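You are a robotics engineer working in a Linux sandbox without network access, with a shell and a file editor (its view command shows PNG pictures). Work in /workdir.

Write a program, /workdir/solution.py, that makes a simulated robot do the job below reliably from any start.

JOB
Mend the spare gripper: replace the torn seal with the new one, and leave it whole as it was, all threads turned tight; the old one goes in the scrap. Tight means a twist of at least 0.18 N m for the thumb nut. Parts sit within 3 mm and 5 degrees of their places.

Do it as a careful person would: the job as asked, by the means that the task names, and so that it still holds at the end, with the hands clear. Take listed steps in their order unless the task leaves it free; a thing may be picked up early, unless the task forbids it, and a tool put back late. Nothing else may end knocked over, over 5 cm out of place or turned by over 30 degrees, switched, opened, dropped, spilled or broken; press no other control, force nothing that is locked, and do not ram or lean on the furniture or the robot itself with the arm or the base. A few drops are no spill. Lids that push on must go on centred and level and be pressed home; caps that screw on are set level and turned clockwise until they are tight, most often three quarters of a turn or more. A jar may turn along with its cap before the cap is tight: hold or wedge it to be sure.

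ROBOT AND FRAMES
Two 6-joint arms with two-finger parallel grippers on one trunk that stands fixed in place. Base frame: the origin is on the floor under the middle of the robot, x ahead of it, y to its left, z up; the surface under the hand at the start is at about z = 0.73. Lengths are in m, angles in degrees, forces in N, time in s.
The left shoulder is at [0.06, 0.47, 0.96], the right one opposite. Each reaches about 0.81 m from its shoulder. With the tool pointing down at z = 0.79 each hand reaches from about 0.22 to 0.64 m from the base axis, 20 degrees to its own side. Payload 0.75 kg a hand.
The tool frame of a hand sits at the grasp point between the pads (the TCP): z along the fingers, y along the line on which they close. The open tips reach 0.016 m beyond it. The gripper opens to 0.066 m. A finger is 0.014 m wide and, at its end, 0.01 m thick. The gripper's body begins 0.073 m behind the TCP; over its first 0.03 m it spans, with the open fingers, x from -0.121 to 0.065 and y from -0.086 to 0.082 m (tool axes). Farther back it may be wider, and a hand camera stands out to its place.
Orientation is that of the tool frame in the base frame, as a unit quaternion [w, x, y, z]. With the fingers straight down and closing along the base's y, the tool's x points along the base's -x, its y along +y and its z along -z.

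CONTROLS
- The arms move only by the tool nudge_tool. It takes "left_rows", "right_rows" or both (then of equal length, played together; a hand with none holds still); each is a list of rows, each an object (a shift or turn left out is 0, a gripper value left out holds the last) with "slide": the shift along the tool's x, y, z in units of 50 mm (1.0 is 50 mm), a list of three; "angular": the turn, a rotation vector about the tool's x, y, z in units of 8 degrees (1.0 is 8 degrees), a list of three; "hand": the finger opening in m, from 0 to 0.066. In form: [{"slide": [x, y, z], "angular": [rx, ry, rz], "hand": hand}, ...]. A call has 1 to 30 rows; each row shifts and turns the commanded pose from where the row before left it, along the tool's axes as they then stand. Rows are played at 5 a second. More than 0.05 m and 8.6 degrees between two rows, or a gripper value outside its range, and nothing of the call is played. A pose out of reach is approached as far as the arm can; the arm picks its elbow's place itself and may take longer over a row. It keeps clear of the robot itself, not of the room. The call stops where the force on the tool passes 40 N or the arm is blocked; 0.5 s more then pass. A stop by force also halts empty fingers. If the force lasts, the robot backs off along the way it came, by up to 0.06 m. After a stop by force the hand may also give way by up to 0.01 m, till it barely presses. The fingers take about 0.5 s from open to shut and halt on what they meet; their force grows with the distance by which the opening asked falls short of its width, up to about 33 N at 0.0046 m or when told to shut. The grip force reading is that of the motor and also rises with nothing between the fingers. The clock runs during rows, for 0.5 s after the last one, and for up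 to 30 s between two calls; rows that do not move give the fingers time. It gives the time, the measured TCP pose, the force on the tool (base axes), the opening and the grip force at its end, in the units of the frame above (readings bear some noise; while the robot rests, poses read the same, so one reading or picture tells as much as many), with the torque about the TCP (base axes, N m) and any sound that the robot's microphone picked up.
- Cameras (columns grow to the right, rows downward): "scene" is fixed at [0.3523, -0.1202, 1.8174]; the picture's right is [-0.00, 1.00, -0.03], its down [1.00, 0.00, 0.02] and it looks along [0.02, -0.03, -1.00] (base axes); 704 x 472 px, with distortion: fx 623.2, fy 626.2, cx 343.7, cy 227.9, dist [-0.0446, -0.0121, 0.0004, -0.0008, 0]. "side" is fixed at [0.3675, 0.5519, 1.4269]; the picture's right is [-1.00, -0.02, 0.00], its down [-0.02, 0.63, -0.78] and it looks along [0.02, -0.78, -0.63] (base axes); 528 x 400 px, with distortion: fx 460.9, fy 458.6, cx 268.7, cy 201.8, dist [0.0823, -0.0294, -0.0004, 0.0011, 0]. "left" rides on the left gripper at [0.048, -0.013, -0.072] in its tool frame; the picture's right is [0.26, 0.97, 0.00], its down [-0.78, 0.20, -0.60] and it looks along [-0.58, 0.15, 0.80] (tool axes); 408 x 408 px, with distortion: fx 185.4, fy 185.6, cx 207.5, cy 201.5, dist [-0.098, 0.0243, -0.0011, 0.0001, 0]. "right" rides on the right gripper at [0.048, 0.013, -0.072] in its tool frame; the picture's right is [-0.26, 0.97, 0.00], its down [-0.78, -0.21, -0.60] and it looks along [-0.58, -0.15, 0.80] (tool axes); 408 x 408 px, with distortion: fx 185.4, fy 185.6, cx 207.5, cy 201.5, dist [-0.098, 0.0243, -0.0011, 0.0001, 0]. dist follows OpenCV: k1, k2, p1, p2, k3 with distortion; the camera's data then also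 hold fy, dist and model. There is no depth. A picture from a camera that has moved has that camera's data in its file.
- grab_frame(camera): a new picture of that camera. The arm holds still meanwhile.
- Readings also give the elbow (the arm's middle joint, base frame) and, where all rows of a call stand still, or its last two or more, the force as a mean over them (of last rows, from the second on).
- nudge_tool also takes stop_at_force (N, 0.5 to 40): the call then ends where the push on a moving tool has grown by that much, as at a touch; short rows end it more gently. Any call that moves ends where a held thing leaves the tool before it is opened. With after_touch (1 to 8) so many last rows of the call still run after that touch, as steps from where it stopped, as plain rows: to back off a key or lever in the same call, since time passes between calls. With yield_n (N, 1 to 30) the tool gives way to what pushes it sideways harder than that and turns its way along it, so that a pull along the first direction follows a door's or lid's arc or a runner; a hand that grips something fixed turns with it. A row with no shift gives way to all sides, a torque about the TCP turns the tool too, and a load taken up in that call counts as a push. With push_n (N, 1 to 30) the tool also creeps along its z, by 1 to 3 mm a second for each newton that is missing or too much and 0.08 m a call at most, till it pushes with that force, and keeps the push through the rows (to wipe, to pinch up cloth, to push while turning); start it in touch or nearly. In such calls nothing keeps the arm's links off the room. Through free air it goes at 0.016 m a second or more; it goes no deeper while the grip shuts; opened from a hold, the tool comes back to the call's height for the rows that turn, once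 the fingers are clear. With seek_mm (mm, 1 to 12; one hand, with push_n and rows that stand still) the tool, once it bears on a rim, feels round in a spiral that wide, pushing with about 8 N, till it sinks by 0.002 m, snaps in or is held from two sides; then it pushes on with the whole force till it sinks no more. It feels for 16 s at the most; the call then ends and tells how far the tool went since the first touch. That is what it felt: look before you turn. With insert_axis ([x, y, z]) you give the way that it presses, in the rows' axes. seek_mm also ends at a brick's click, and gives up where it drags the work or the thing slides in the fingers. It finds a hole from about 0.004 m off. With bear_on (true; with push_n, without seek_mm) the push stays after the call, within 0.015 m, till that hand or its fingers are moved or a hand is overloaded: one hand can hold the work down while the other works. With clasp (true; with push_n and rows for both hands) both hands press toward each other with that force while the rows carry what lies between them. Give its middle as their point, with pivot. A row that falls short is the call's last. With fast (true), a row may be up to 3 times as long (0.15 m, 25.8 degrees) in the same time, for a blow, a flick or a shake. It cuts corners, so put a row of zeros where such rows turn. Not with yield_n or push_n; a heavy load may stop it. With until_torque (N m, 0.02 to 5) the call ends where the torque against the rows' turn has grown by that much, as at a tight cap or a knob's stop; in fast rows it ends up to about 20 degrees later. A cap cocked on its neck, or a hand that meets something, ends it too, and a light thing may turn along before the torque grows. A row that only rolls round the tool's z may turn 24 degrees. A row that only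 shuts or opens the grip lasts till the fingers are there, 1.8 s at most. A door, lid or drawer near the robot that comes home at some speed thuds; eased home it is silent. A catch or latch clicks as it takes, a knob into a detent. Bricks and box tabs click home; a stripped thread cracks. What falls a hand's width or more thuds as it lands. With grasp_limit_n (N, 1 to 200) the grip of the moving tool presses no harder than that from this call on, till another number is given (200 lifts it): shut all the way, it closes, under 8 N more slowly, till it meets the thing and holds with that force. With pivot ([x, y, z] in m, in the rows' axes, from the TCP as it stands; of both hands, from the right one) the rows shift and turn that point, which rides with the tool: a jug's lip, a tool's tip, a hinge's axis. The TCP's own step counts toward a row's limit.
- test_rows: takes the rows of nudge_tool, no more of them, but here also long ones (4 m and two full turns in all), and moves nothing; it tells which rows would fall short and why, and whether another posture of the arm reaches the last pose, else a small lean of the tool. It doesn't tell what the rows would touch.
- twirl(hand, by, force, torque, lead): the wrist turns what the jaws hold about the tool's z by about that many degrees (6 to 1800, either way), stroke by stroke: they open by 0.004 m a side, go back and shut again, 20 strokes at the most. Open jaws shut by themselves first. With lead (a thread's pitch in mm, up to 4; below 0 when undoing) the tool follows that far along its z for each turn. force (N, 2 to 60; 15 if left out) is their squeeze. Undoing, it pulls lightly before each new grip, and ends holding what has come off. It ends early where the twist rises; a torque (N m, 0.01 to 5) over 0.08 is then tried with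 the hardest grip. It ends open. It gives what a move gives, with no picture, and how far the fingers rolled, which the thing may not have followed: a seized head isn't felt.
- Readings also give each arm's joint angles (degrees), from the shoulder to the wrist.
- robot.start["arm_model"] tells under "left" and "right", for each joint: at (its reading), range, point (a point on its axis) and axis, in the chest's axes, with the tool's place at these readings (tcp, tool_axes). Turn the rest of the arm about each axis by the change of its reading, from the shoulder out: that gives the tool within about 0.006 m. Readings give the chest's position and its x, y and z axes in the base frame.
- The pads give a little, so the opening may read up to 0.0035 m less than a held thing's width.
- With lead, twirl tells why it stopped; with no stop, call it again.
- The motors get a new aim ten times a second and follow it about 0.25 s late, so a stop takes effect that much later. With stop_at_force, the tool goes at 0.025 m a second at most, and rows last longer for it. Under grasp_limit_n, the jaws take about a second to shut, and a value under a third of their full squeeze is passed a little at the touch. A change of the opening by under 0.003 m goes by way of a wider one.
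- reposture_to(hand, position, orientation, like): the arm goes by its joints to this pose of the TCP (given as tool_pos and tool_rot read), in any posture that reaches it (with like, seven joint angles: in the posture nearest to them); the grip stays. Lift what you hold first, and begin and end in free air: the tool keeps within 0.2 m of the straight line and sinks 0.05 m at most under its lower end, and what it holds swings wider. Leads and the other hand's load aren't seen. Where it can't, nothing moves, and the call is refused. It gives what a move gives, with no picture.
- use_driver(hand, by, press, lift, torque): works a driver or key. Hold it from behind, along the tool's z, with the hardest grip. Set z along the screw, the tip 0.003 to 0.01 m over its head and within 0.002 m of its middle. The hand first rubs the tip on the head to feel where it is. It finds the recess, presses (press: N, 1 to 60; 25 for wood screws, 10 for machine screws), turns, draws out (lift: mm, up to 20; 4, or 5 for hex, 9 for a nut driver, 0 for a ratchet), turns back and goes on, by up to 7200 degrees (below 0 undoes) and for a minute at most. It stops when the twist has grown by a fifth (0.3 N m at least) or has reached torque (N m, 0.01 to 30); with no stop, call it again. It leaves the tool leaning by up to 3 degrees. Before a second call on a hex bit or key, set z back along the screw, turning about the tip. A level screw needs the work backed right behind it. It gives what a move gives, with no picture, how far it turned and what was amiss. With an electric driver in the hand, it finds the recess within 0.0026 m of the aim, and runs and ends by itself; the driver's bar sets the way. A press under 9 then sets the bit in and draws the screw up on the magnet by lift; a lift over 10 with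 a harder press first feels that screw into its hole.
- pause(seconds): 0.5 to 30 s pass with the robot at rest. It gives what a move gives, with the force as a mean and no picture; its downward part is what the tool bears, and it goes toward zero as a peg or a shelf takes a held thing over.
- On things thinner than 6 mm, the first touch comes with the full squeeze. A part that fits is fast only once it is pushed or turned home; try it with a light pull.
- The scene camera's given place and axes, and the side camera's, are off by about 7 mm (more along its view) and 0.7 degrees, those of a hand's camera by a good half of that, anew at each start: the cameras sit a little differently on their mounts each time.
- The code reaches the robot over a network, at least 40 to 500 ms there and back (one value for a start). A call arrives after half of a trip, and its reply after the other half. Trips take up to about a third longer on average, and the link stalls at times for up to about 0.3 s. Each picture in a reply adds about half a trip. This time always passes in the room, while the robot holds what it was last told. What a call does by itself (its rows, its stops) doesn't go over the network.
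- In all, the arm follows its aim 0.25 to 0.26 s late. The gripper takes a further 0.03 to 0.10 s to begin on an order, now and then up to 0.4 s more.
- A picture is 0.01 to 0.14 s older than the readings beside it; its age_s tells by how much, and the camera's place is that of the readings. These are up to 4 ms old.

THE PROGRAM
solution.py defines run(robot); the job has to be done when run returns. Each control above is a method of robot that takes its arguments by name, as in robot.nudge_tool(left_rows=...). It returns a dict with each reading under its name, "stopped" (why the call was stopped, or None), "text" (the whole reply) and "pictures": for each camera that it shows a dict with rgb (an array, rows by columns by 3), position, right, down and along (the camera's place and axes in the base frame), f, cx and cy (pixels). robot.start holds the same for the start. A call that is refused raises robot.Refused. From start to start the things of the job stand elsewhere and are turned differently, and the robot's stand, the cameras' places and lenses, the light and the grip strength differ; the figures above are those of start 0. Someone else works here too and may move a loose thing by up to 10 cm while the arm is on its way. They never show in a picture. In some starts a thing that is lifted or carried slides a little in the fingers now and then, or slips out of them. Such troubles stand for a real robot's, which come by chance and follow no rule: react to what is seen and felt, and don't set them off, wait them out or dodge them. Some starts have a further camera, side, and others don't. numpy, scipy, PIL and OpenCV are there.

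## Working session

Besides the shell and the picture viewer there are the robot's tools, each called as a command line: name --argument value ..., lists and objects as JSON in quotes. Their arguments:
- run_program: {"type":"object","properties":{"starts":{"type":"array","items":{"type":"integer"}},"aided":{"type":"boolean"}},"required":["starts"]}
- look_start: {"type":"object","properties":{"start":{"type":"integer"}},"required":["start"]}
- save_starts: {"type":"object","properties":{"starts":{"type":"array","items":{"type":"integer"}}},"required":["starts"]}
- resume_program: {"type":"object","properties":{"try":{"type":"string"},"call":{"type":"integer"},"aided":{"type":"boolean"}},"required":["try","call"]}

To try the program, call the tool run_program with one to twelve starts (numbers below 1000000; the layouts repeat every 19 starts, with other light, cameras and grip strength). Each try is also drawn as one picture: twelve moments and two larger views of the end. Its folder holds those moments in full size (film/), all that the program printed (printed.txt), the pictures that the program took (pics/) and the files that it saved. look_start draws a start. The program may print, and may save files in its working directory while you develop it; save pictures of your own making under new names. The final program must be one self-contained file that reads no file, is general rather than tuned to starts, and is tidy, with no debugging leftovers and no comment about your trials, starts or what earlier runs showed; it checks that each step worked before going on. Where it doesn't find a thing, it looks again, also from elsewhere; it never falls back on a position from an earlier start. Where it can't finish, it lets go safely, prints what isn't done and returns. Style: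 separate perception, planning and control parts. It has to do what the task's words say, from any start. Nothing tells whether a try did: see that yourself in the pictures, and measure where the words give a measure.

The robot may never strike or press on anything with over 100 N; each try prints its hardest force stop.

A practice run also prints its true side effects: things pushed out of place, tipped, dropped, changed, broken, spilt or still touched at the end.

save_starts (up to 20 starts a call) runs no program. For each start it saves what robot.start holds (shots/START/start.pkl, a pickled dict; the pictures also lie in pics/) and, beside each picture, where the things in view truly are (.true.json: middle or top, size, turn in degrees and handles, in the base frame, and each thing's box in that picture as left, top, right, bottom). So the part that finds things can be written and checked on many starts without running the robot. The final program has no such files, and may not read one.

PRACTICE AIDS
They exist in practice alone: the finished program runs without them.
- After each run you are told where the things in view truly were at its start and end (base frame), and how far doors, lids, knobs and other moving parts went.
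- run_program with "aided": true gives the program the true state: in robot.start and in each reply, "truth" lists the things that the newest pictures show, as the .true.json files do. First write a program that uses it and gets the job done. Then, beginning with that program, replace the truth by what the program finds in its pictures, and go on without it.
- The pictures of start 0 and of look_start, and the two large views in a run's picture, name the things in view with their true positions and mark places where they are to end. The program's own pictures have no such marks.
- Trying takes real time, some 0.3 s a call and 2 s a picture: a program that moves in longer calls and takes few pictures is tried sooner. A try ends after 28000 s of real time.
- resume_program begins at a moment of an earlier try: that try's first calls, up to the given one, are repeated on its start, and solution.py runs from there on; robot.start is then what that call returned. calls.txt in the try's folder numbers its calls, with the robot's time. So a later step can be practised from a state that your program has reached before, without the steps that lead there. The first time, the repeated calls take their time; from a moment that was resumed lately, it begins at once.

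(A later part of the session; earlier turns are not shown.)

```bash
cd /workdir && cat src/z_job.py src/d_world.py; cat devlog.py; cat t14.py
```

```text
# ----------------------------------------------------------------------------
# The job
# ----------------------------------------------------------------------------

class Job:
    """Takes the spare gripper apart, changes its seal and puts it together again."""

    ATTEMPTS = 12

    def __init__(self, robot):
        start, sides = robot.start, ("right", "left")
        chest = pose(start["chest position"], Rotation.from_matrix(np.array(start["chest axes"]).T).as_matrix())
        linkages = {side: Linkage(start["arm_model"][side], chest) for side in sides}
        calibration = Calibration(linkages, {side: linkages[side].angles(reading_pose(start, side)) for side in sides})
        self.robot, self.bench = robot, Bench(calibration)
        self.arms = [Arm(robot, side, linkages[side], calibration) for side in sides]
        self.hands = Hands(self.bench, self.arms)
        bench = self.bench
        self.steps = [*((thing, "table") for thing in (*bench.fingers, *bench.nuts, bench.plate)), (bench.torn, "tray"),
                      *((thing, "seat") for thing in (bench.seal, bench.plate, *bench.nuts, *bench.fingers)),
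                      (bench.torn, "tray")]

    def survey(self):
        """Finds the spare gripper, calibrates both hands on it, finds the tray and the new seal and maps the table."""
        bench, hands, eyes, views = self.bench, self.hands, self.hands.eyes, []
        for arm in self.arms:
            first = View(arm, self.robot.start["pictures"][arm.side])
            arm.glide((home_of(arm), CRUISE), opening=OPEN)
            views.append(arm.look())
            arm.mount = fit_mount(arm, [first, views[-1]])
        for x, y in ((0.33, -0.15), (0.33, 0.15), (0.42, -0.2), (0.42, 0.2), (0.3, 0), (0.4, -0.4), (0.4, 0.4)):
            arm = self.arms[y > 0]
            hands.go_home(self.arms[y <= 0])
            arm.glide((upright((x, y, TABLE + 0.33)) @ FLIP, CRUISE))
            views.append(arm.look())
            if eyes.sight_stand(views[-1]):
                break
        else:
            raise Trouble("the spare gripper cannot be found")
        self.arms.sort(key=lambda arm: np.linalg.norm(arm.linkage.shoulder - bench.stand[:3, 3]))
        worker, helper = self.arms
        for arm, aside, height, yaw in ((worker, (-0.02, -0.03), 0.28, 90), (worker, (-0.02, 0.03), 0.28, -90),
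                                        (helper, (0, 0), 0.3, 0), (helper, (-0.06, 0.05), 0.26, 25)):
            view = hands.look_at(arm, bench.stand[:3, 3] + (*aside, 0), height, yaw * DEG)
            if view:
                eyes.sight_stand(view)
                views.append(view)
        for thing in (bench.tray, bench.seal):
            sightings = (eyes.search(view, thing, view.camera[:3, 3], 0.35) for view in views[::-1 if thing.seat is not None else 1])
            T = next((T for T in sightings if T is not None), None)
            if T is None:
                thing.last_seen = bench.stand[:3, 3] + (0, 0.2 if thing is bench.seal else -0.2, 0)
                hands.find(thing)
            else:
                bench.note(thing, T)
        T = bench.where(bench.seal)
        bench.note(bench.seal, upright((*T[:2, 3], bench.level + BLOCK_HIGH), yaw_of(T)))
        for view in views:
            bench.add_view(view.top(bench.level))
        reserve_spots(bench, worker, helper)

    def arrived(self, thing, destination):
        if destination == "seat":
            return thing.seated and thing.fast
        if thing.seated:
            return False
        if destination == "tray":
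            return self.bench.in_tray(thing) == 1
        return self.bench.height_of(thing) < 12 * MM and self.bench.in_tray(thing) == 0

    def advance(self, thing, destination):
        """Makes one move toward the destination."""
        hands = self.hands
        plan = plan_move(self.bench, self.arms, thing, destination)
        if plan is None:
            sweep = plan_sweep(self.bench, self.arms, thing)
            if sweep:
                return hands.sweep_out(thing, *sweep)
            self.bench.lose(thing, self.bench.where(thing)[:3, 3])
            raise Trouble(f"there is no way to take the {thing.name}")
        if destination == "seat" and thing.seated and thing.kind is NUT:
            return hands.tighten(plan)
        hands.take(plan)
        if not plan.final:
            hands.set_down(plan.arm, plan.goal)
        elif destination == "tray":
            hands.scrap(plan.arm, plan.goal)
        else:
            hands.fit(plan.arm, plan.goal)

    def bring(self, thing, destination):
        """Gets a thing to the table, into the tray or fast on its seat, in as many moves as it takes."""
        trouble = None
        for _ in range(self.ATTEMPTS):
            try:
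                if trouble:
                    self.hands.recover(trouble)
                trouble = None
                for wanted in (self.bench.tray, thing):
                    if self.bench.where(wanted) is None:
                        self.hands.find(wanted)
                if self.arrived(thing, destination):
                    return
                self.advance(thing, destination)
            except (Trouble, self.robot.Refused) as error:
                print("trying again:", error)
                trouble = error
        raise Trouble(f"the {thing.name} could not be brought to the {destination}")

    def mend(self):
        self.survey()
        while self.steps:
            self.bring(*self.steps[0])
            self.steps.pop(0)

    def withdraw(self, trouble):
        try:
            self.hands.recover(trouble)
        except (Trouble, self.robot.Refused) as error:
            print(error)
        for arm in self.arms:
            self.hands.go_home(arm)


def run(robot):
    job, trouble = Job(robot), None
    try:
        job.mend()
    except (Trouble, robot.Refused) as error:
        trouble = error
        print("stopped:", error)
    job.withdraw(trouble)
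    for thing, destination in job.steps:
        print(f"not done: {thing.name} to the {destination}")


# ----------------------------------------------------------------------------
# Perception: what lies where on the bench
# ----------------------------------------------------------------------------

CELL = TopView.CELL
MAP_LOW, MAP_HIGH = np.array([0.1, -0.8]), np.array([0.8, 0.8])
MAP_SHAPE = tuple(np.ceil((MAP_HIGH - MAP_LOW) / CELL - 1e-6).astype(int))


def cells(points):
    """Rows and columns of the bench's map under the points."""
    index = np.round((points[..., :2] - MAP_LOW) / CELL).astype(int)
    return np.clip(index[..., 0], 0, MAP_SHAPE[0] - 1), np.clip(index[..., 1], 0, MAP_SHAPE[1] - 1)


def map_pixels(points):
    return ((points[:, :2] - MAP_LOW) / CELL)[:, ::-1]


def paint(image, pixels, value, margin):
    """Fills the hull of the pixels, grown by the margin."""
    angles = np.arange(8) * np.pi / 4
    grown = np.clip(pixels, -3000, 3000)[:, None] + margin / CELL * np.c_[np.cos(angles), np.sin(angles)]
    cv2.fillConvexPoly(image, cv2.convexHull(np.round(16 * grown.reshape(-1, 2)).astype(np.int32)), value, shift=4)


def covers(corners, point):
    """Whether a convex piece, seen from above, covers a point."""
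    return cv2.pointPolygonTest(cv2.convexHull(np.float32(corners[:, :2])), tuple(point[:2]), False) >= 0


class Thing:
    """A loose thing or a part of the spare gripper. `loose` is its pose in the spare gripper's frame, if it is
    known to lie off its seat."""

    def __init__(self, name, kind, seat=None, seated=False):
        self.name, self.kind, self.seat = name, kind, seat
        self.seated = self.fast = seated
        self.turned = NUT_THREAD * (kind is NUT)
        self.loose = self.last_seen = self.spot = None
        self.tried = []


class Bench:
    """The spare gripper, the loose things and the bare table between them."""

    def __init__(self, calibration):
        self.calibration = calibration
        ends = (1, -1)
        self.fingers = [Thing("finger", FINGER, upright((0, end * POST_Y, PLATE_TOP + MM), (end < 0) * np.pi), True)
                        for end in ends]
        self.nuts = [Thing("thumb nut", NUT, shift(0, end * STUD_Y, PLATE_TOP), True) for end in ends]
        self.plate = Thing("cover plate", PLATE, shift(z=BODY_TOP + SEAL_THICK), True)
        self.torn = Thing("torn seal", TORN_SEAL, shift(z=BODY_TOP), True)
        self.seal = Thing("new seal", NEW_SEAL, shift(z=BODY_TOP))
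        self.tray = Thing("scrap tray", TRAY)
        self.things = [*self.fingers, *self.nuts, self.plate, self.torn, self.seal, self.tray]
        self.block = None
        self.seen, self.plain, self.bare, self.inland = np.zeros((4, *MAP_SHAPE), bool)
        self.strange = np.zeros(MAP_SHAPE, np.float32)

    @property
    def stand(self):
        return self.calibration.stand()

    @property
    def level(self):
        return self.stand[2, 3]

    def seat_of(self, thing):
        """Where a part sits on the spare gripper; a nut that is not screwed down sits on the stud's tip."""
        return shift(z=NUT_TRAVEL * (thing.kind is NUT and not thing.fast)) @ thing.seat

    def where(self, thing):
        """A thing's pose in the base frame, or None if it is not known."""
        T = self.seat_of(thing) if thing.seated else thing.loose
        return None if T is None else self.stand @ T

    def note(self, thing, T):
        """Takes in where a thing was seen."""
        thing.seated = thing.seat is not None and self.sits(thing, T)
        T = shift(z=self.level - T[2, 3]) @ T if thing is self.tray else T
        thing.loose, thing.last_seen = None if thing.seated else inv(self.stand) @ T, T[:3, 3]
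        thing.fast &= thing.seated
        if thing is self.seal and tilt_of(T) < 3 * DEG and abs(T[2, 3] - self.level - BLOCK_HIGH) < 6 * MM:
            self.block = upright((*thing.loose[:2, 3], 0), yaw_of(thing.loose))

    def lose(self, thing, near):
        thing.seated = thing.fast = False
        thing.loose, thing.last_seen, thing.turned = None, near, 0.0

    def sits(self, thing, T):
        """Whether a part at this pose is on its seat."""
        off, kind = inv(self.stand @ self.seat_of(thing)) @ T, thing.kind
        miss = min(np.linalg.norm(apply(off @ alike, kind.hull) - kind.hull, axis=1).max() for alike in kind.alike)
        return miss < (5 if kind.slab else 8) * MM

    def ground(self, point, without):
        """The level of whatever lies next under a point."""
        tray = [] if self.tray.loose is None else [apply(self.where(self.tray), TRAY_BOTTOM)]
        return max([self.level] + [corners[:, 2].max() for corners in self.solids(without) + tray
                                   if corners[:, 2].max() < point[2] and covers(corners, point)])

    def height_of(self, thing):
        """How far a thing's lowest point is over the table."""
        return apply(self.where(thing), thing.kind.hull)[:, 2].min() - self.level

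    def in_tray(self, thing):
        """The share of a thing's corners that lie within the tray's walls."""
        corners = apply(inv(self.where(self.tray)) @ self.where(thing), thing.kind.hull)
        return np.mean(np.all(np.abs(corners[:, :2]) < TRAY.hull.max(0)[:2] + 2 * MM, 1))

    def assembly(self, without=None):
        """The shape of the spare gripper as it is now."""
        shape = Shape().include(STAND)
        for thing in self.things:
            if thing.seated and thing is not without:
                shape.include(thing.kind.shape, self.seat_of(thing))
        return shape.done()

    def solids(self, without=None):
        """The corners, in the base frame, of each convex piece of what is known to stand on the table."""
        placed = [(self.stand, STAND.corners), (None if self.block is None else self.stand @ self.block, BLOCK)]
        placed += [(self.where(thing), thing.kind.body) for thing in self.things if thing is not without]
        return [apply(T, corners) for T, body in placed if T is not None for corners in body]

    def add_view(self, top):
        """Notes where a picture shows the bare table, and where it shows something that is not known."""
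        light, colour = top.lab[..., 0], np.hypot(top.lab[..., 1], top.lab[..., 2])
        steep = np.sqrt(np.sum(top.dx ** 2 + top.dy ** 2, 2))
        near = top.valid & (top.grain < 4.5 * MM)
        known = np.zeros(MAP_SHAPE, np.uint8)
        tray = self.where(self.tray)
        for corners in self.solids() + ([] if tray is None else [apply(tray, TRAY.hull)]):
            paint(known, top.project(apply(inv(top.camera), corners)), 1, 12 * MM)
        robot = cv2.dilate(cv2.morphologyEx(np.uint8(light < 36), cv2.MORPH_OPEN, disc(3)), disc(5))
        plain = cv2.erode(np.uint8(near & (light > 40) & (colour < 9) & (steep < 1.6)), disc(2))
        _, labels, stats, _ = cv2.connectedComponentsWithStats(cv2.morphologyEx(plain, cv2.MORPH_OPEN, disc(7)))
        wide = stats[:, cv2.CC_STAT_AREA] * CELL ** 2 > 0.09 ** 2
        self.plain |= cv2.dilate(np.uint8(wide[labels] & (labels > 0)), disc(2)) > 0
        self.seen |= cv2.erode(np.uint8(near), disc(3)).astype(bool) & (known == 0) & (robot == 0)
        labels = cv2.connectedComponents(np.uint8(self.plain | (known > 0)))[1]
        self.bare |= self.plain & (labels == np.bincount(labels[self.plain], minlength=1).argmax())
        self.strange = self.strange_heights()
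        inland = np.zeros(MAP_SHAPE, np.uint8)
        if self.bare.any():
            paint(inland, np.argwhere(self.bare)[::7, ::-1], 1, 0)
        self.inland = cv2.erode(inland, disc(15 * MM / CELL)) > 0

    def strange_heights(self):
        """Heights for whatever else covers the table, taken to rise steeply from where the bare table ends."""
        strange = cv2.morphologyEx(np.uint8(self.seen & ~self.bare), cv2.MORPH_OPEN, disc(8))
        strange = cv2.morphologyEx(strange, cv2.MORPH_CLOSE, disc(25)) & ~self.bare
        depth = cv2.distanceTransform(cv2.dilate(strange, disc(3)), cv2.DIST_L2, 5)
        large = cv2.morphologyEx(strange, cv2.MORPH_OPEN, np.ones((35, 35), np.uint8))
        run = np.cumsum(large, 0, np.float32)
        behind = run - np.maximum.accumulate(np.where(large, 0, run), 0)
        return np.minimum(2.2 * CELL * np.maximum(depth, behind), 0.28)


import pickle as _pickle, os as _os, time as _time, traceback as _tb
np.set_printoptions(precision=2,suppress=True,linewidth=190)
def fmt(t): return '[%s | %s]'%(' '.join('%.1f'%(x/MM) for x in t[:3]),' '.join('%.1f'%(x/DEG) for x in t[3:]))
def fp(T): return 'None' if T is None else '(%.1f %.1f %.1f yaw %.0f tilt %.0f)'%(T[0,3]/MM,T[1,3]/MM,(T[2,3]-TABLE)/MM,yaw_of(T)/DEG,tilt_of(T)/DEG)
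def ft(T):
    l,y=lean_and_yaw(T);return '(%.1f %.1f %.1f yaw %.0f lean %.0f)'%(T[0,3]/MM,T[1,3]/MM,(T[2,3]-TABLE)/MM,y/DEG,np.linalg.norm(l)/DEG)
_KINDS=('PLATE','NEW_SEAL','TORN_SEAL','NUT','FINGER','TRAY')
def _dump(obj,path,robot):
    G=globals()
    class P(_pickle.Pickler):
        def persistent_id(p,o):
            if o is robot: return ('robot',)
            if isinstance(o,type) and G.get(o.__name__) is o and o.__module__==Logged.__module__: return ('cls',o.__name__)
            if isinstance(o,Kind): return ('cls',[k for k in _KINDS if G[k] is o][0])
    with open(path,'wb') as f: P(f).dump(obj)
def _load(path,robot):
    G=globals()
    class U(_pickle.Unpickler):
        def persistent_load(u,i): return robot if i[0]=='robot' else G[i[1]]
    return U(open(path,'rb')).load()
class Logged:
    def __init__(s, robot):
        s._r = robot; s.start = robot.start; s.Refused = robot.Refused; s.log = [("start", {}, s._strip(robot.start))]; s.calls=0; s.truth=robot.start.get('truth',[]); s.time=0; s.pics=0
    @staticmethod
    def _strip(r):
        r = dict(r)
        r["pictures"] = {c: {k: v for k, v in p.items() if k != "rgb"} for c, p in (r.get("pictures") or {}).items()}
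        return r
    def __getattr__(s, name):
        def call(**kw):
            s.calls+=1; r = getattr(s._r, name)(**kw); s.time=r.get('time',s.time)
            s.log.append((name, kw, s._strip(r)))
            if name=='grab_frame': s.truth=r.get('truth',[]); s.pics+=1; s.raw=r['pictures'][kw['camera']]
            if r.get('stopped') or r.get('heard'): say('  !',r.get('stopped'),r.get('heard'))
            return r
        return call
    def note(s, kind, **kw):
        s.log.append((kind, kw, {}))
    def save(s):
        _dump(s.log,"log.pkl",s)
    def checkpoint(s,name,obj):
        _dump((s.calls,obj),'ck_%s.pkl'%name,s); say('CHECKPOINT',name)
    def restore(s,path):
        s.calls,obj=_load(path,s)
        return obj
ROBOT=None
def say(*a):
    with open('dev.txt','a') as f: print('%4d %4.0f'%(ROBOT.calls,ROBOT.time) if ROBOT else '',*a,file=f)
def _after(cls,name,f):
    old=getattr(cls,name)
    def new(self,*a,**k):
        t=_time.process_time();n=ROBOT.calls if ROBOT else 0
        r=old(self,*a,**k);f(self,r,a,k,_time.process_time()-t,(ROBOT.calls if ROBOT else 0)-n);return r
    setattr(cls,name,new)
def _before(cls,name,f):
    old=getattr(cls,name)
    def new(self,*a,**k): f(self,a,k);return old(self,*a,**k)
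    setattr(cls,name,new)
_TRUE={'finger':'gripper finger','new seal':'seal','scrap tray':'scrap tray'}
def _true(thing,T):
    if not ROBOT or T is None: return ''
    c=apply(T,thing.kind.middle);ts=[t for t in ROBOT.truth if t['name']==_TRUE.get(thing.name,thing.name) and 'centre' in t]
    if not ts: return ''
    t=min(ts,key=lambda t:np.linalg.norm(c-t['centre']));return 'true-bel %s tilt %s'%((t['centre']-c)/MM,t.get('tilt'))
_last={}
_refit=refit
def refit(*a,**k):
    _last['fit']=f=_refit(*a,**k);_last.setdefault('all',[]).append(f);return f
def _fits():
    fs=[f for f in _last.pop('all',[]) if f]
    return ' '.join('m%.2f/n%.0f'%(f.match,f.count) for f in sorted(fs,key=lambda f:-f.score)[:3])
def _note(kind,view,**kw):
    if ROBOT: ROBOT.note(kind,pic=view.number,side=view.arm.side,q=view.q,mount=view.arm.mount,width=view.width_,camera=view.camera,**kw)
def _view(s,r,a,k,dt,n): s.number=ROBOT.pics if ROBOT else 0;s.width_=s.arm.width;s.raw=a[1]
_after(View,'__init__',_view)
_sight=Eyes.sight_stand
def sight_stand(s,view,*a,**k):
    before=inv(s.bench.stand)@view.camera@inv(view.arm.mount);t=_time.process_time();r=_sight(s,view,*a,**k);f=_last.get('fit')
    seen=inv(f.T)@inv(view.arm.mount) if f else before
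    say('  stand p%d'%view.number,view.arm.side,r,_fits(),'innov',fmt(np.r_[seen[:3,3]-before[:3,3],rotvec(seen[:3,:3]@before[:3,:3].T)]),'%.1fs'%(_time.process_time()-t))
    _note('stand',view,ok=r,fit=f,on={i:(t.seated,t.fast) for i,t in enumerate(s.bench.things)},stand=s.bench.stand,held=view.arm.held and (view.arm.held.thing.name,view.arm.held.T));return r
Eyes.sight_stand=sight_stand
def _loc(s,r,a,k,dt,n):
    say('  locate p%d'%a[0].number,a[1].name,fp(r),_fits(),fmt(gap(s.bench.where(a[1]),r)) if r is not None else 'expected '+fp(s.bench.where(a[1])),_true(a[1],r if r is not None else s.bench.where(a[1])))
    _note('locate',a[0],name=a[1].name,T=r,prior=s.bench.where(a[1]))
_after(Eyes,'locate',_loc)
def _search(s,r,a,k,dt,n):
    say('  search p%d'%a[0].number,a[1].name,a[4:],fp(r),_fits(),_true(a[1],r),'%.1fs'%dt);_note('search',a[0],name=a[1].name,T=r,centre=a[2],radius=a[3])
_after(Eyes,'search',_search)
_hold=Eyes.check_hold
def check_hold(s,view):
    h=view.arm.held;T=h.T;r=_hold(s,view);say('  hold p%d'%view.number,r,_fits(),fmt(gap(T,h.T)),_true(h.thing,view.arm.tool@h.T));_note('hold',view,name=h.thing.name,T=h.T,prior=T);return r
Eyes.check_hold=check_hold
def _settle(s,r,a,k,dt,n):
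    p=a[1] if len(a)>1 else np.zeros(3)
    if n or not r: say('  settle',r,n,'miss',fmt(np.r_[apply(s.tool,p)-apply(a[0],p),rotvec(s.tool[:3,:3]@a[0][:3,:3].T)]))
_after(Arm,'settle',_settle)
def _state(tag):
    def f(s,r,a,k,dt,n): say('  '+tag,'%.1f'%(a[0]/MM),'tool',ft(s.tool),'part',fp(s.tool@s.held.T) if s.held else '','F',s.force,'w %.1f'%(s.width/MM))
    return f
for _n in ('sink','stir','grip'): _after(Arm,_n,_state(_n))
_after(Arm,'roll',lambda s,r,a,k,dt,n:say('  roll %.0f'%(a[0]/DEG),'q5 %.0f'%(s.q[5]/DEG),'twist %.3f'%s.twist,ft(s.tool),'F',s.force,'w %.1f'%(s.width/MM)) if s.width<.03 else 0)
_after(Hands,'cross',lambda s,r,a,k,dt,n:say('  went',a[0].side,ft(a[0].tool),'miss',(a[0].tool[:3,3]-a[1][:3,3])/MM,'F',a[0].force))
_before(Hands,'let_go',lambda s,a,k:say('  let go',fp(a[0].tool@a[0].held.T),'F',a[0].force))
_before(Job,'bring',lambda s,a,k:(ROBOT.checkpoint('%02d'%(13-len(s.steps)),s),say('BRING',a[0].name,a[1])))
_plan_move=plan_move
def plan_move(*a):
    t=_time.process_time();p=_plan_move(*a)
    say(' plan',*((p.arm.side,'final' if p.final else '','cost %.2f'%p.cost,'from',fp(p.place),'tool',ft(p.tool),'to',fp(p.goal),'tool',ft(p.goal@inv(p.hold.T))) if p else ('NONE',)),'%.1fs'%(_time.process_time()-t));return p
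_run=run
_print=print
def print(*a,**k):
    if 'file' in k: return _print(*a,**k)
    _print(*a,**k);say('>>>',*a)
def main(robot): _run(robot)
def resume(robot,path):
    job=robot.restore(path)
    for arm in job.arms: arm.reply=robot.start
    Job.__init__=lambda s,robot:s.__dict__.update(job.__dict__)
    Job.survey=lambda s:0
    _run(robot)
def run(robot):
    global ROBOT
    ROBOT=robot=Logged(robot)
    try: main(robot)
    except Exception: print(_tb.format_exc())
    finally: robot.save();say('END',robot.pics,'pictures')
"""coverage incl. raking"""
from dev import *
import sys,time
from multiprocessing import Pool
class R: Refused=Exception
def upgrade(job):
    b=job.bench
    for t in b.things: t.__dict__.setdefault('tried',[])
    if not hasattr(b,'inland'):
        inland = np.zeros(MAP_SHAPE, np.uint8);paint(inland, np.argwhere(b.bare)[::7, ::-1], 1, 0);b.inland = cv2.erode(inland, disc(15 * MM / CELL)) > 0
    return job
def collides(b,thing,T):
    pts=apply(T,thing.kind.hull if thing.kind is NUT else thing_points(thing.kind))
    if pts[:,0].mean()<.225: return True
    for c in b.solids(thing)+[PLATFORM]:
        eq=ConvexHull(c).equations
        if ((pts@eq[:,:3].T+eq[:,3]).max(1)<-.2*MM).any(): return True
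    return b.strange[cells(pts)].max()>.03
def case(a):
    run,ck,idx,rest,xy,yaw=a
    job=upgrade(load('runs/%s/ck_%02d.pkl'%(run,ck),R())[1])
    b=job.bench;thing=b.things[idx];b.lose(thing,None)
    T=b.stand@upright((*xy,0),yaw)@thing.kind.rests[rest]
    if collides(b,thing,T):
        T=shift(z=5.5*MM)@T
        if collides(b,thing,T): return -1,0
    ter=Terrain(b,thing);t=time.time()
    for k in range(3):
        b.note(thing,T)
        if any(any(feasible_grasps(arm,thing,T,ter,GRASPS[thing.kind])) for arm in job.arms): return k+1,time.time()-t
        sw=plan_sweep(b,job.arms,thing) if k<2 else None
        if not sw: return 0 if k==0 else 4,time.time()-t
        d=sw[1][2][:3,3]-sw[1][1][:3,3];T=shift(*(d-unit(d)*9*MM))@T
        T=shift(z=b.ground(apply(T,thing.kind.middle),thing)-apply(T,thing.kind.hull)[:,2].min())@T
SET={'nut':(8,2,0),'nutside':(8,2,1),'nutflip':(8,2,2),'fing1':(11,1,1),'fing3':(11,1,3),'fing4':(11,1,4),'plate':(7,4,0),'seal':(6,6,0),'torn':(5,5,0)}
if __name__=='__main__':
  runs=sys.argv[1].split(',');names=sys.argv[2].split(',');N=int(sys.argv[3]);rows=[]
  with Pool(2) as p:
    for run in runs:
      ims=[]
      for nm in names:
        rng=np.random.default_rng(0);ck,idx,rest=SET[nm]
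        cs=[(run,ck,idx,rest,(rng.normal(0,.055),rng.uniform(-.13,.13)),rng.uniform(0,6.28)) for _ in range(N)]
        r,t=np.array(p.map(case,cs,1)).T;r=r.astype(int)
        print(run,nm,'direct %d one %d two %d | none %d stuck %d'%tuple((r==k).sum() for k in(1,2,3,0,4)),'max %.0fs'%t.max(),flush=True)
        job=load('runs/%s/ck_%02d.pkl'%(run,ck),R())[1];b=job.bench;ter=Terrain(b,b.things[idx])
        im=np.repeat(np.uint8(230-np.clip(ter.height/0.2,0,1)**.4*200)[...,None],3,2)
        for c,k in zip(cs,r):
            if k>=0: cv2.circle(im,tuple(map(int,map_pixels(apply(b.stand,[(*c[4],0)]))[0])),3,[(0,0,255),(0,170,0),(255,120,0),(255,0,255),(0,160,255)][k],-1)
        im=im[35:265,130:470].copy();cv2.putText(im,run[4:]+' '+nm,(2,12),0,.45,(255,255,255));ims.append(np.pad(im,((2,2),(2,2),(0,0))))
      rows.append(np.hstack(ims))
  cv2.imwrite('tmp/m.png',np.vstack(rows))
```

```bash
cd /workdir && cat src/a_geometry.py src/c_models.py src/d_zeyes.py
```

```text
from functools import lru_cache
from itertools import islice, product

import cv2
import numpy as np
from scipy.spatial import ConvexHull
from scipy.spatial.transform import Rotation

MM = 1e-3
DEG = np.pi / 180


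# ----------------------------------------------------------------------------
# Rigid transforms
# ----------------------------------------------------------------------------

def pose(position=(0, 0, 0), rotation=None):
    T = np.eye(4)
    T[:3, 3] = position
    if rotation is not None:
        T[:3, :3] = rotation
    return T


def rot(vector):
    return cv2.Rodrigues(np.array(vector, float))[0]


def rotvec(R):
    return Rotation.from_matrix(R).as_rotvec()


def shift(x=0.0, y=0.0, z=0.0):
    return pose((x, y, z))


def turn(x=0.0, y=0.0, z=0.0):
    return pose(rotation=rot((x, y, z)))


def inv(T):
    return pose(-T[:3, :3].T @ T[:3, 3], T[:3, :3].T)


def apply(T, points):
    return np.asarray(points) @ T[:3, :3].T + T[:3, 3]


def step(twist):
    """The transform that shifts by twist[:3] and turns by twist[3:]."""
    return pose(twist[:3], rot(twist[3:]))


def gap(A, B):
    """The twist, in A's own axes, that leads from A to B."""
    D = inv(A) @ B
    return np.r_[D[:3, 3], rotvec(D[:3, :3])]


def skew(v):
    return np.array([[0, -v[2], v[1]], [v[2], 0, -v[0]], [-v[1], v[0], 0]])


def adjoint(T):
    """Maps a twist given in frame T to the frame that T is given in."""
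    R = T[:3, :3]
    return np.block([[R, skew(T[:3, 3]) @ R], [np.zeros((3, 3)), R]])


def unit(v):
    v = np.asarray(v, float)
    return v / (np.linalg.norm(v, axis=-1, keepdims=True) + 1e-12)


def wrap(angle, period=2 * np.pi):
    return (angle + period / 2) % period - period / 2


def yaw_of(T):
    return np.arctan2(T[1, 0] - T[0, 1], T[0, 0] + T[1, 1])


def tilt_of(T):
    return np.arccos(np.clip(T[2, 2], -1, 1))


def upright(position, yaw=0.0):
    return pose(position, rot((0, 0, yaw)))


def spread(shift_mm, turn_deg):
    """A diagonal pose covariance from standard deviations."""
    return np.diag(np.r_[np.broadcast_to(shift_mm, 3) * MM, np.broadcast_to(turn_deg, 3) * DEG] ** 2)


FLIP = turn(y=np.pi)


# ----------------------------------------------------------------------------
# Perception: what the things look like
# ----------------------------------------------------------------------------
# Every thing has its frame in the middle of its underside, with its length along y.

BODY_TOP, SEAL_THICK, PLATE_THICK = 112 * MM, 10 * MM, 9 * MM
PLATE_TOP = BODY_TOP + SEAL_THICK + PLATE_THICK
BODY_UNDER = 52.7 * MM
STUD_Y, STUD_RADIUS, STUD_TOP = 63 * MM, 2.9 * MM, 142.5 * MM
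POST_Y, POST_HALF, POST_TOP = 24 * MM, 5.9 * MM, 148.8 * MM
NUT_RADIUS, NUT_HIGH, NUT_NECK, NUT_COLLAR, NUT_TRAVEL = 12.15 * MM, 16 * MM, 7 * MM, 4 * MM, 6.2 * MM
NUT_THREAD = 6.2 * 2 * np.pi
FINGER_SOCKET, FINGER_HIGH = 26.2 * MM, 78.5 * MM
BLOCK_HIGH, TRAY_FLOOR = 14 * MM, 3.5 * MM
TABLE = 0.73
TIP_REACH = 16 * MM
OPEN = 0.066


def mm(*values):
    return np.array(values, float) * MM


def jaws_shape(width):
    """The robot's own fingers in the tool's frame, with the edges that the hand's camera sees."""
    shape = Shape()
    for side in (1, -1):
        def at(x, y, z):
            return mm(x, side * y, z) + (0, side * width / 2, 0)
        near, far, inner, back = at(8.6, 0, 15.6), at(-1.7, 0, 15.6), at(-23.1, 5.75, -45), at(14.3, 14.6, -15)
        facing = (0.5, 0, -1)
        shape.line(near, far, facing, facing, outward=(0, -side, 0), look=DARK, pitch=1 * MM)
        shape.line(far, inner, facing, facing, outward=(0, -side, 0), look=DARK, pitch=1.5 * MM)
        shape.line(near, back, facing, facing, outward=(1, 0, 0), look=DARK, pitch=1.5 * MM)
        shape.solid([near, far, inner, at(-28, 7, -60), at(18, 24, -33), at(20, 7, -60), at(22, 36, -50),
                     at(-20, 36, -50), at(22, 30, -68), at(-28, 30, -68)])
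    return shape.done()


def finger_shape():
    shape = Shape()
    shape.block(mm(-12.9, -12), mm(12.9, 12), 0, FINGER_SOCKET)
    shape.block(mm(-10, -12.2), mm(10, 7.8), FINGER_SOCKET, FINGER_HIGH, top=(mm(-10, -12.2), mm(10, -4.2)), edges="ts")
    shape.block(mm(-8.6, -14.9), mm(8.6, -12.2), 50.2 * MM, 78.1 * MM, look=RED, only="outline", pitch=1.5 * MM)
    return shape.done()


def nut_shape():
    shape = Shape()
    for height, up in ((NUT_HIGH, 1), (NUT_COLLAR, -1)):
        shape.circle((0, 0, height), NUT_RADIUS, up, look=YELLOW, only="outline")
    for height, up in ((NUT_HIGH, 1), (0, -1)):
        shape.circle((0, 0, height), 3.1 * MM, up, hole=True, look=NAVY, count=12)
    shape.circle((0, 0, 0), NUT_NECK, -1, count=20)
    shape.cylinder((0, 0), NUT_RADIUS, NUT_COLLAR, NUT_HIGH)
    shape.cylinder((0, 0), NUT_NECK, 0, NUT_COLLAR)
    return shape.done()


def slab_shape(half, thick, look, hole_look):
    """A cover plate or a seal, with two slots and two holes."""
    shape = Shape()
    if look == ANY:
        shape.block(-half, half, 0, thick, edges="t")
    else:
        shape.block(-half, half, 0, thick, look=look, only="outline")
    for end in (1, -1):
        shape.opening((0, end * 26.95 * MM, thick), 7.7 * MM, 17.1 * MM, look=hole_look, pitch=1.5 * MM)
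        shape.circle((0, end * STUD_Y, thick), 4.1 * MM, 1, hole=True, look=hole_look, count=20)
    return shape.done()


def stand_shape():
    """The foot and the body of the spare gripper."""
    shape = Shape()
    shape.block(mm(-50.5, -70.5), mm(50.5, 70.5), 0, 5.4 * MM, edges="tb", look=NAVY, only="outline")
    shape.block(mm(-23.5, -74.6), mm(23.5, 74.6), BODY_UNDER, BODY_TOP - 2 * MM, only="outline")
    for end in (1, -1):
        post = np.array([0, end * POST_Y])
        shape.block(post - POST_HALF, post + POST_HALF, BODY_TOP, POST_TOP, edges="t", pitch=1.5 * MM)
        shape.circle((0, end * STUD_Y, STUD_TOP - 1.3 * MM), STUD_RADIUS, 1, only="outline", count=12)
        shape.cylinder((0, end * STUD_Y), STUD_RADIUS, BODY_TOP, STUD_TOP - 1.3 * MM)
        shape.solid(box(12 * MM, 11 * MM, 0, 5 * MM, (0, end * 82 * MM)))
    shape.cylinder((0, 0), 31 * MM, 5 * MM, 22 * MM)
    shape.cylinder((0, 0), 24 * MM, 22 * MM, 53 * MM)
    return shape.done()


def tray_shape():
    shape = Shape()
    shape.block(mm(-60, -105), mm(60, 105), 0, 30 * MM, edges="tb", look=RED, only="outline", pitch=4 * MM)
    return shape.done()


def box(half_x, half_y, z0, z1, centre=(0, 0)):
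    return np.array([[centre[0] + i * half_x, centre[1] + j * half_y, z] for i in (-1, 1) for j in (-1, 1)
                     for z in (z0, z1)])


def lattice(xs, ys, zs):
    return np.stack(np.meshgrid(xs, ys, zs, indexing="ij"), -1).reshape(-1, 3)


def is_blue(lab):
    return lab[..., 2] < -26


def is_olive(lab):
    return (lab[..., 2] > 11) & (lab[..., 1] < 0)


def is_brass(lab):
    """Brass, also where a highlight bleaches it."""
    return ((lab[..., 2] > 15) & (np.abs(lab[..., 1] - 4) < 14)) | ((lab[..., 0] > 92) & (lab[..., 2] > 3))


def is_red(lab):
    return lab[..., 1] > 22


def is_pale(lab):
    return (np.hypot(lab[..., 1], lab[..., 2]) < 15) & (lab[..., 0] > 22)


def is_pale_or_red(lab):
    return is_pale(lab) | (lab[..., 1] > 10)


class Kind:
    """A sort of thing: its shape, its colour at some points, its symmetry and the ways in which it can lie."""

    def __init__(self, shape, colour, skin, symmetry, falls=(), leans=(), body=None):
        self.shape, self.colour, self.skin, self.symmetry = shape, colour, skin, symmetry
        self.body = body or shape.corners
        self.hull = np.concatenate(self.body)
        self.middle = (self.hull.min(0) + self.hull.max(0)) / 2
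        self.radius = np.linalg.norm((self.hull - self.middle)[:, :2], axis=1).max()
        self.slab = self.radius > 0.05
        self.alike = [turn(z=2 * np.pi * k / symmetry) for k in range(symmetry)]
        self.rests = [self.resting(angles) for angles in [(0, 0), *falls]]
        self.leans = [self.resting(angles) for angles in leans]

    def resting(self, angles):
        """The pose that is turned so about x and y, has its middle over the origin and touches the ground."""
        T = turn(*np.array(angles) * DEG)
        return shift(*-apply(T, self.middle)[:2], -apply(T, self.hull)[:, 2].min()) @ T

    def turned(self, rest):
        """The rest at each turn about the upright that looks different, in steps fine enough for a sweep."""
        period = 2 * np.pi / (self.symmetry if abs(rest[2, 2]) > 0.999 else 1)
        stride = min(15 * DEG, 9 * MM / np.linalg.norm(apply(rest, self.hull)[:, :2], axis=1).max())
        return [turn(z=yaw) @ rest for yaw in np.arange(-period / 2, period / 2, stride)]


SLAB_LEANS = [(14, 0), (28, 0), (45, 0), (62, 0), (0, 25), (0, 50), (0, 75), (12, 25), (12, -25)]
SLAB_SKIN = lattice(mm(-18, 18), mm(-66, -44, -22, 0, 22, 44, 66), [PLATE_THICK])
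PLATE = Kind(slab_shape(mm(27.8, 77.7), PLATE_THICK, ANY, DARK), is_pale, SLAB_SKIN, 2, leans=SLAB_LEANS)
NEW_SEAL = Kind(slab_shape(mm(27, 77), SEAL_THICK, BLUE, YELLOW), is_blue, SLAB_SKIN, 2, leans=SLAB_LEANS)
TORN_SEAL = Kind(slab_shape(mm(27, 77), SEAL_THICK, YELLOW, ANY), is_olive, SLAB_SKIN, 2, leans=SLAB_LEANS)
NUT = Kind(nut_shape(), is_brass, lattice(mm(-6, 6), mm(-6, 6), mm(7, 13)), 24, falls=[(90, 0), (180, 0)],
           leans=[(155, 0), (25, 0)])
FINGER = Kind(finger_shape(), is_pale_or_red, lattice(mm(-7, 7), mm(0), mm(8, 20, 36)), 1,
              falls=[(0, 90), (0, -90), (87, 0), (-90, 0)], leans=[(-107, 0)])
TRAY = Kind(tray_shape(), is_red, lattice(mm(-50, -25, 0, 25, 50), mm(*range(-90, 91, 30)), [TRAY_FLOOR]), 2,
            body=[box(1.5 * MM, 105 * MM, 0, 30 * MM, mm(x, 0)) for x in (-58.5, 58.5)] +
                 [box(60 * MM, 1.5 * MM, 0, 30 * MM, mm(0, y)) for y in (-103.5, 103.5)])
TRAY_BOTTOM = box(60 * MM, 105 * MM, 0, TRAY_FLOOR)
BLOCK = [box(17 * MM, 60 * MM, 0, BLOCK_HIGH)]
STAND = stand_shape()


# ----------------------------------------------------------------------------
# Perception: reading the hands' pictures
# ----------------------------------------------------------------------------

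class View:
    """A hand camera's picture, with the arm's angles and the jaws that stand in its way."""

    def __init__(self, arm, data):
        self.arm, self.picture = arm, Picture(data)
        self.q = arm.linkage.angles(self.picture.reported @ inv(arm.given_mount))
        self.jaws = jaws_shape(arm.width)

    @property
    def camera(self):
        return self.arm.calibration.true_tool(self.arm.side, self.q) @ self.arm.mount

    def top(self, level, low=MAP_LOW, high=MAP_HIGH):
        return TopView(self.picture, self.camera, level, low, high)

    def hand(self, with_load=True):
        """What of the hand and its load is in the way, for fit_shape."""
        tool, held = inv(self.arm.mount), self.arm.held
        return [(self.jaws, tool, 1.5 * MM)] + ([(held.thing.kind.shape, tool @ held.T, 2 * MM)] if held and with_load else [])


def refit(picture, shape, T, covariance, blockers, rounds=2):
    """Fits a shape in rounds of shrinking doubt."""
    fit = None
    for k in range(rounds):
        fit = fit_shape(picture, shape, T, covariance / 3 ** k, blockers)
        if fit is None:
            return None
        T = fit.T
    return fit


def about(point, covariance):
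    """A pose covariance whose turns are about a point."""
    return adjoint(shift(*point)) @ covariance @ adjoint(shift(*point)).T


def fit_mount(arm, views):
    """Where the hand's camera truly sits, from the outline of the jaws in its pictures."""
    given = arm.given_mount
    covariance = adjoint(given) @ spread(3.5, 0.3) @ adjoint(given).T
    twists = []
    for view in views:
        first = fit_shape(view.picture, view.jaws, inv(given), covariance)
        fit = polish(view.picture, view.jaws, first.T, inv(given), np.linalg.inv(covariance), ())
        if fit.match > 0.8:
            twists.append(gap(inv(given), fit.T))
    return inv(inv(given) @ step(np.median(twists, 0))) if twists else given


def tiles_round(centre, radius, level, half=40 * MM):
    steps = np.arange(-np.ceil(radius / half / 2 - 0.5), radius / half / 2 + 0.5) * 2 * half
    return [((centre[0] + x, centre[1] + y, level), half) for x in steps for y in steps
            if np.hypot(x, y) < radius + half and MAP_LOW[0] + 0.05 < centre[0] + x < MAP_HIGH[0]]


def coloured_tiles(top, tiles, colour, height, reach):
    """The tiles near which the picture has the colour, for something that high over them."""
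    pixels = np.argwhere(colour(top.lab) & top.valid)[::3, ::-1]
    kept = []
    for centre, half in tiles:
        middle = apply(inv(top.camera), np.add(centre, (0, 0, height)))
        size = (half + reach) * top.K[0, 0] / max(middle[2], 0.02)
        if np.sum(np.abs(pixels - top.project(middle)).max(1) < size) > 6:
            kept.append((centre, half))
    return kept


def distinct(poses, middle, count):
    """The first few poses that differ from each other."""
    kept = []
    for T in poses:
        if len(kept) < count and all(np.linalg.norm(apply(T, middle) - apply(other, middle)) > 12 * MM or
                                     np.abs(np.abs(np.diag(T.T @ other)[:3]) - 1).max() > 0.05 or
                                     T[:3, 2] @ other[:3, 2] < 0 for other in kept):
            kept.append(T)
    return kept


class Eyes:
    """Keeps the bench and the arms' calibration up to date from the hands' pictures."""

    GOOD, FEWEST = 0.6, 18

    def __init__(self, bench):
        self.bench, self.calibration = bench, bench.calibration
        self.found_stand = False

    def sight_stand(self, view, without=None):
        """Takes the spare gripper as a landmark, if the picture shows it well."""
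        arm, shape = view.arm, self.bench.assembly(without)
        if not arm.sightings:
            fit = self.sweep_for_stand(view, shape)
        else:
            T, covariance = self.calibration.expect(arm.side, view.q, arm.mount)
            fit = refit(view.picture, shape, T, covariance, view.hand(), 1 + (arm.sightings < 4))
        if fit is None or fit.match < self.GOOD or fit.count < (70 if arm.sightings else 200):
            return False
        if not self.found_stand:
            T = view.camera @ fit.T
            self.calibration.place_stand(upright((*T[:2, 3], TABLE), yaw_of(T)))
            self.found_stand = True
        self.calibration.update(arm.side, view.q, arm.mount, fit)
        arm.sightings += 1
        return True

    def sweep_for_stand(self, view, shape):
        if self.found_stand:
            tiles = tiles_round(self.bench.stand[:2, 3], 0.08, TABLE)
            yaws = yaw_of(self.bench.stand) + np.arange(-12, 13, 6) * DEG
        else:
            tiles, yaws = tiles_round(view.camera[:2, 3], 0.36, TABLE), np.arange(-90, 90, 6) * DEG
        top = view.top(TABLE)
        tiles = coloured_tiles(top, tiles, is_brass if self.bench.nuts[0].seated else is_pale, PLATE_TOP, STUD_Y)
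        poses = sweep(top, shape, [turn(z=yaw) for yaw in yaws], tiles, 3 * MM)
        covariance = about((0, 0, PLATE_TOP), spread((7, 7, 12), 4))
        fits = [refit(view.picture, shape, inv(view.camera) @ T, covariance, view.hand())
                for T in distinct(poses, (0, 0, 0), 4)]
        return max(filter(None, fits), key=lambda fit: fit.score, default=None)

    def blockers(self, view, thing):
        stand = inv(view.camera) @ self.bench.stand
        others = [(other.kind.shape, stand @ other.loose, -1 * MM) for other in self.bench.things
                  if other is not thing and other.loose is not None and other.kind is not TRAY]
        return [*view.hand(), (self.bench.assembly(thing), stand, -1 * MM), *others]

    def shows(self, view, thing):
        """Whether enough of a thing would be in sight to tell that it is where it is thought to be."""
        T = inv(view.camera) @ self.bench.where(thing)
        return Outline(view.picture, thing.kind.shape, T, self.blockers(view, thing)).weight.sum() > 1.2 * self.FEWEST

    def believable(self, view, kind, fit, blockers, fewest):
        """Whether enough of a thing's edges were found, and its colour lies between them."""
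        if fit is None or fit.match < self.GOOD or fit.count < fewest:
            return False
        seen = apply(fit.T, kind.skin)
        seen = seen[view.picture.inside(view.picture.project(seen))]
        for shape, place, margin in blockers:
            seen = seen[~shape.hides(inv(place)[:3, 3], apply(inv(place), seen), margin)]
        return len(seen) > 1 and kind.colour(view.picture.sample(view.picture.lab, view.picture.project(seen))).mean() > 0.5

    def best_of(self, view, thing, poses, covariance, fewest):
        """The thing's pose, fitted from whichever of the poses the picture bears out best, or None."""
        blockers, kind = self.blockers(view, thing), thing.kind
        fits = [refit(view.picture, kind.shape, inv(view.camera) @ T, about(kind.middle, covariance), blockers)
                for T in poses]
        twins = [self.bench.where(other) for other in self.bench.things if other.kind is kind and other is not thing]
        fits = [fit for fit in fits if self.believable(view, kind, fit, blockers, fewest) and not any(
            T is not None and np.linalg.norm(apply(view.camera @ fit.T, kind.middle) - apply(T, kind.middle)) < 18 * MM
            for T in twins)]
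        if not fits:
            return None
        T = tidied(kind, view.camera @ max(fits, key=lambda fit: fit.score).T)
        return T if kind.slab else self.rested(view, thing, T)

    def rested(self, view, thing, T):
        """A small thing's bearing is seen better than its distance: moves it along the sight on to what it lies on."""
        bench, kind = self.bench, thing.kind
        sight, lowest = apply(T, kind.middle) - view.camera[:3, 3], apply(T, kind.hull)[:, 2].min()
        doubt = (25 if kind is NUT else 10) * MM

        def at(level):
            return shift(*sight * (level - lowest) / sight[2]) @ T if abs(level - lowest) < doubt else T

        moved = at((bench.stand @ bench.seat_of(thing))[2, 3])
        if bench.sits(thing, moved):
            return moved
        moved = T
        for _ in range(2):
            moved = at(bench.ground((*apply(moved, kind.middle)[:2], lowest + doubt / 2), thing))
        return moved

    def locate(self, view, thing, doubt=4):
        """The pose of a thing that lies within a few millimetres of where it is thought to be, or None."""
        return self.best_of(view, thing, [self.bench.where(thing)], spread(doubt, (1.5, 1.5, doubt)), self.FEWEST)

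    def verify(self, view, thing):
        """Notes where exactly a thing lies; false if the view shows that it is not about where it was."""
        if thing.seated:
            self.sight_stand(view)
        if thing.fast:
            return True
        T = self.locate(view, thing)
        if T is not None:
            self.bench.note(thing, T)
        elif self.shows(view, thing):
            self.bench.lose(thing, self.bench.where(thing)[:3, 3])
            return False
        return True

    def search(self, view, thing, centre, radius, leaning=False):
        """The pose of a thing that lies anywhere within the radius, on the table or on the spare gripper, or None."""
        bench, kind = self.bench, thing.kind
        reach = radius + 0.22
        top = view.top(bench.level, np.maximum(centre[:2] - reach, MAP_LOW - 0.1), centre[:2] + reach)
        tiles = tiles_round(centre, radius, bench.level + (7 * MM if kind is NEW_SEAL else 0))
        if thing.last_seen is not None and kind is not TRAY:
            heights = [POST_TOP] if kind.slab else [PLATE_TOP]
            tiles += [(apply(bench.stand, (0, y, z)), 36 * MM) for y in (-40 * MM, 40 * MM) for z in heights]
        tiles = coloured_tiles(top, tiles, kind.colour, 10 * MM, 10 * MM)
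        poses = [] if thing.seat is None else [bench.stand @ bench.seat_of(thing)]
        for rest in kind.rests + (kind.leans if leaning else []):
            poses += distinct(sweep(top, kind.shape, kind.turned(rest), tiles, 3 * MM), kind.middle,
                              4 if rest is kind.rests[0] else 2)
        return self.best_of(view, thing, poses, spread((4, 4, 7), 8 if leaning else (2, 2, 4)),
                            min(0.2 * len(kind.shape.point), 70))

    def check_hold(self, view):
        """Finds how the held thing sits between the jaws."""
        arm, hold = view.arm, view.arm.held
        kind = hold.thing.kind
        for covariance in (spread((1.5, 1.5, 3), 1.5), spread((4, 4, 6), 7)):
            fit = refit(view.picture, kind.shape, inv(arm.mount) @ hold.T, covariance, view.hand(False), 1)
            if fit and fit.match > self.GOOD:
                T = arm.mount @ fit.T
                straight = kind is NUT and T[:3, 2] @ hold.T[:3, 2] > np.cos(5 * DEG)
                hold.T = pose(T[:3, 3], hold.T[:3, :3]) if straight else T
                return True
        return False


def tidied(kind, T):
    """The pose set upright if it nearly is; a nut is also turned about its own axis till its x is level."""
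    R, axis = T[:3, :3], T[:3, 2]
    if kind is NUT:
        plumb = abs(axis[2]) > np.cos(8 * DEG)
        axis = np.array([0, 0, np.sign(axis[2])]) if plumb else axis
        across = np.array([1.0, 0, 0]) if plumb else unit(np.cross((0, 0, 1), axis))
        R = np.c_[across, np.cross(axis, across), axis]
    elif tilt_of(T) * kind.radius < 2.5 * MM or kind is TRAY:
        R = rot((0, 0, yaw_of(T)))
    return pose(apply(T, kind.middle) - R @ kind.middle, R)
```

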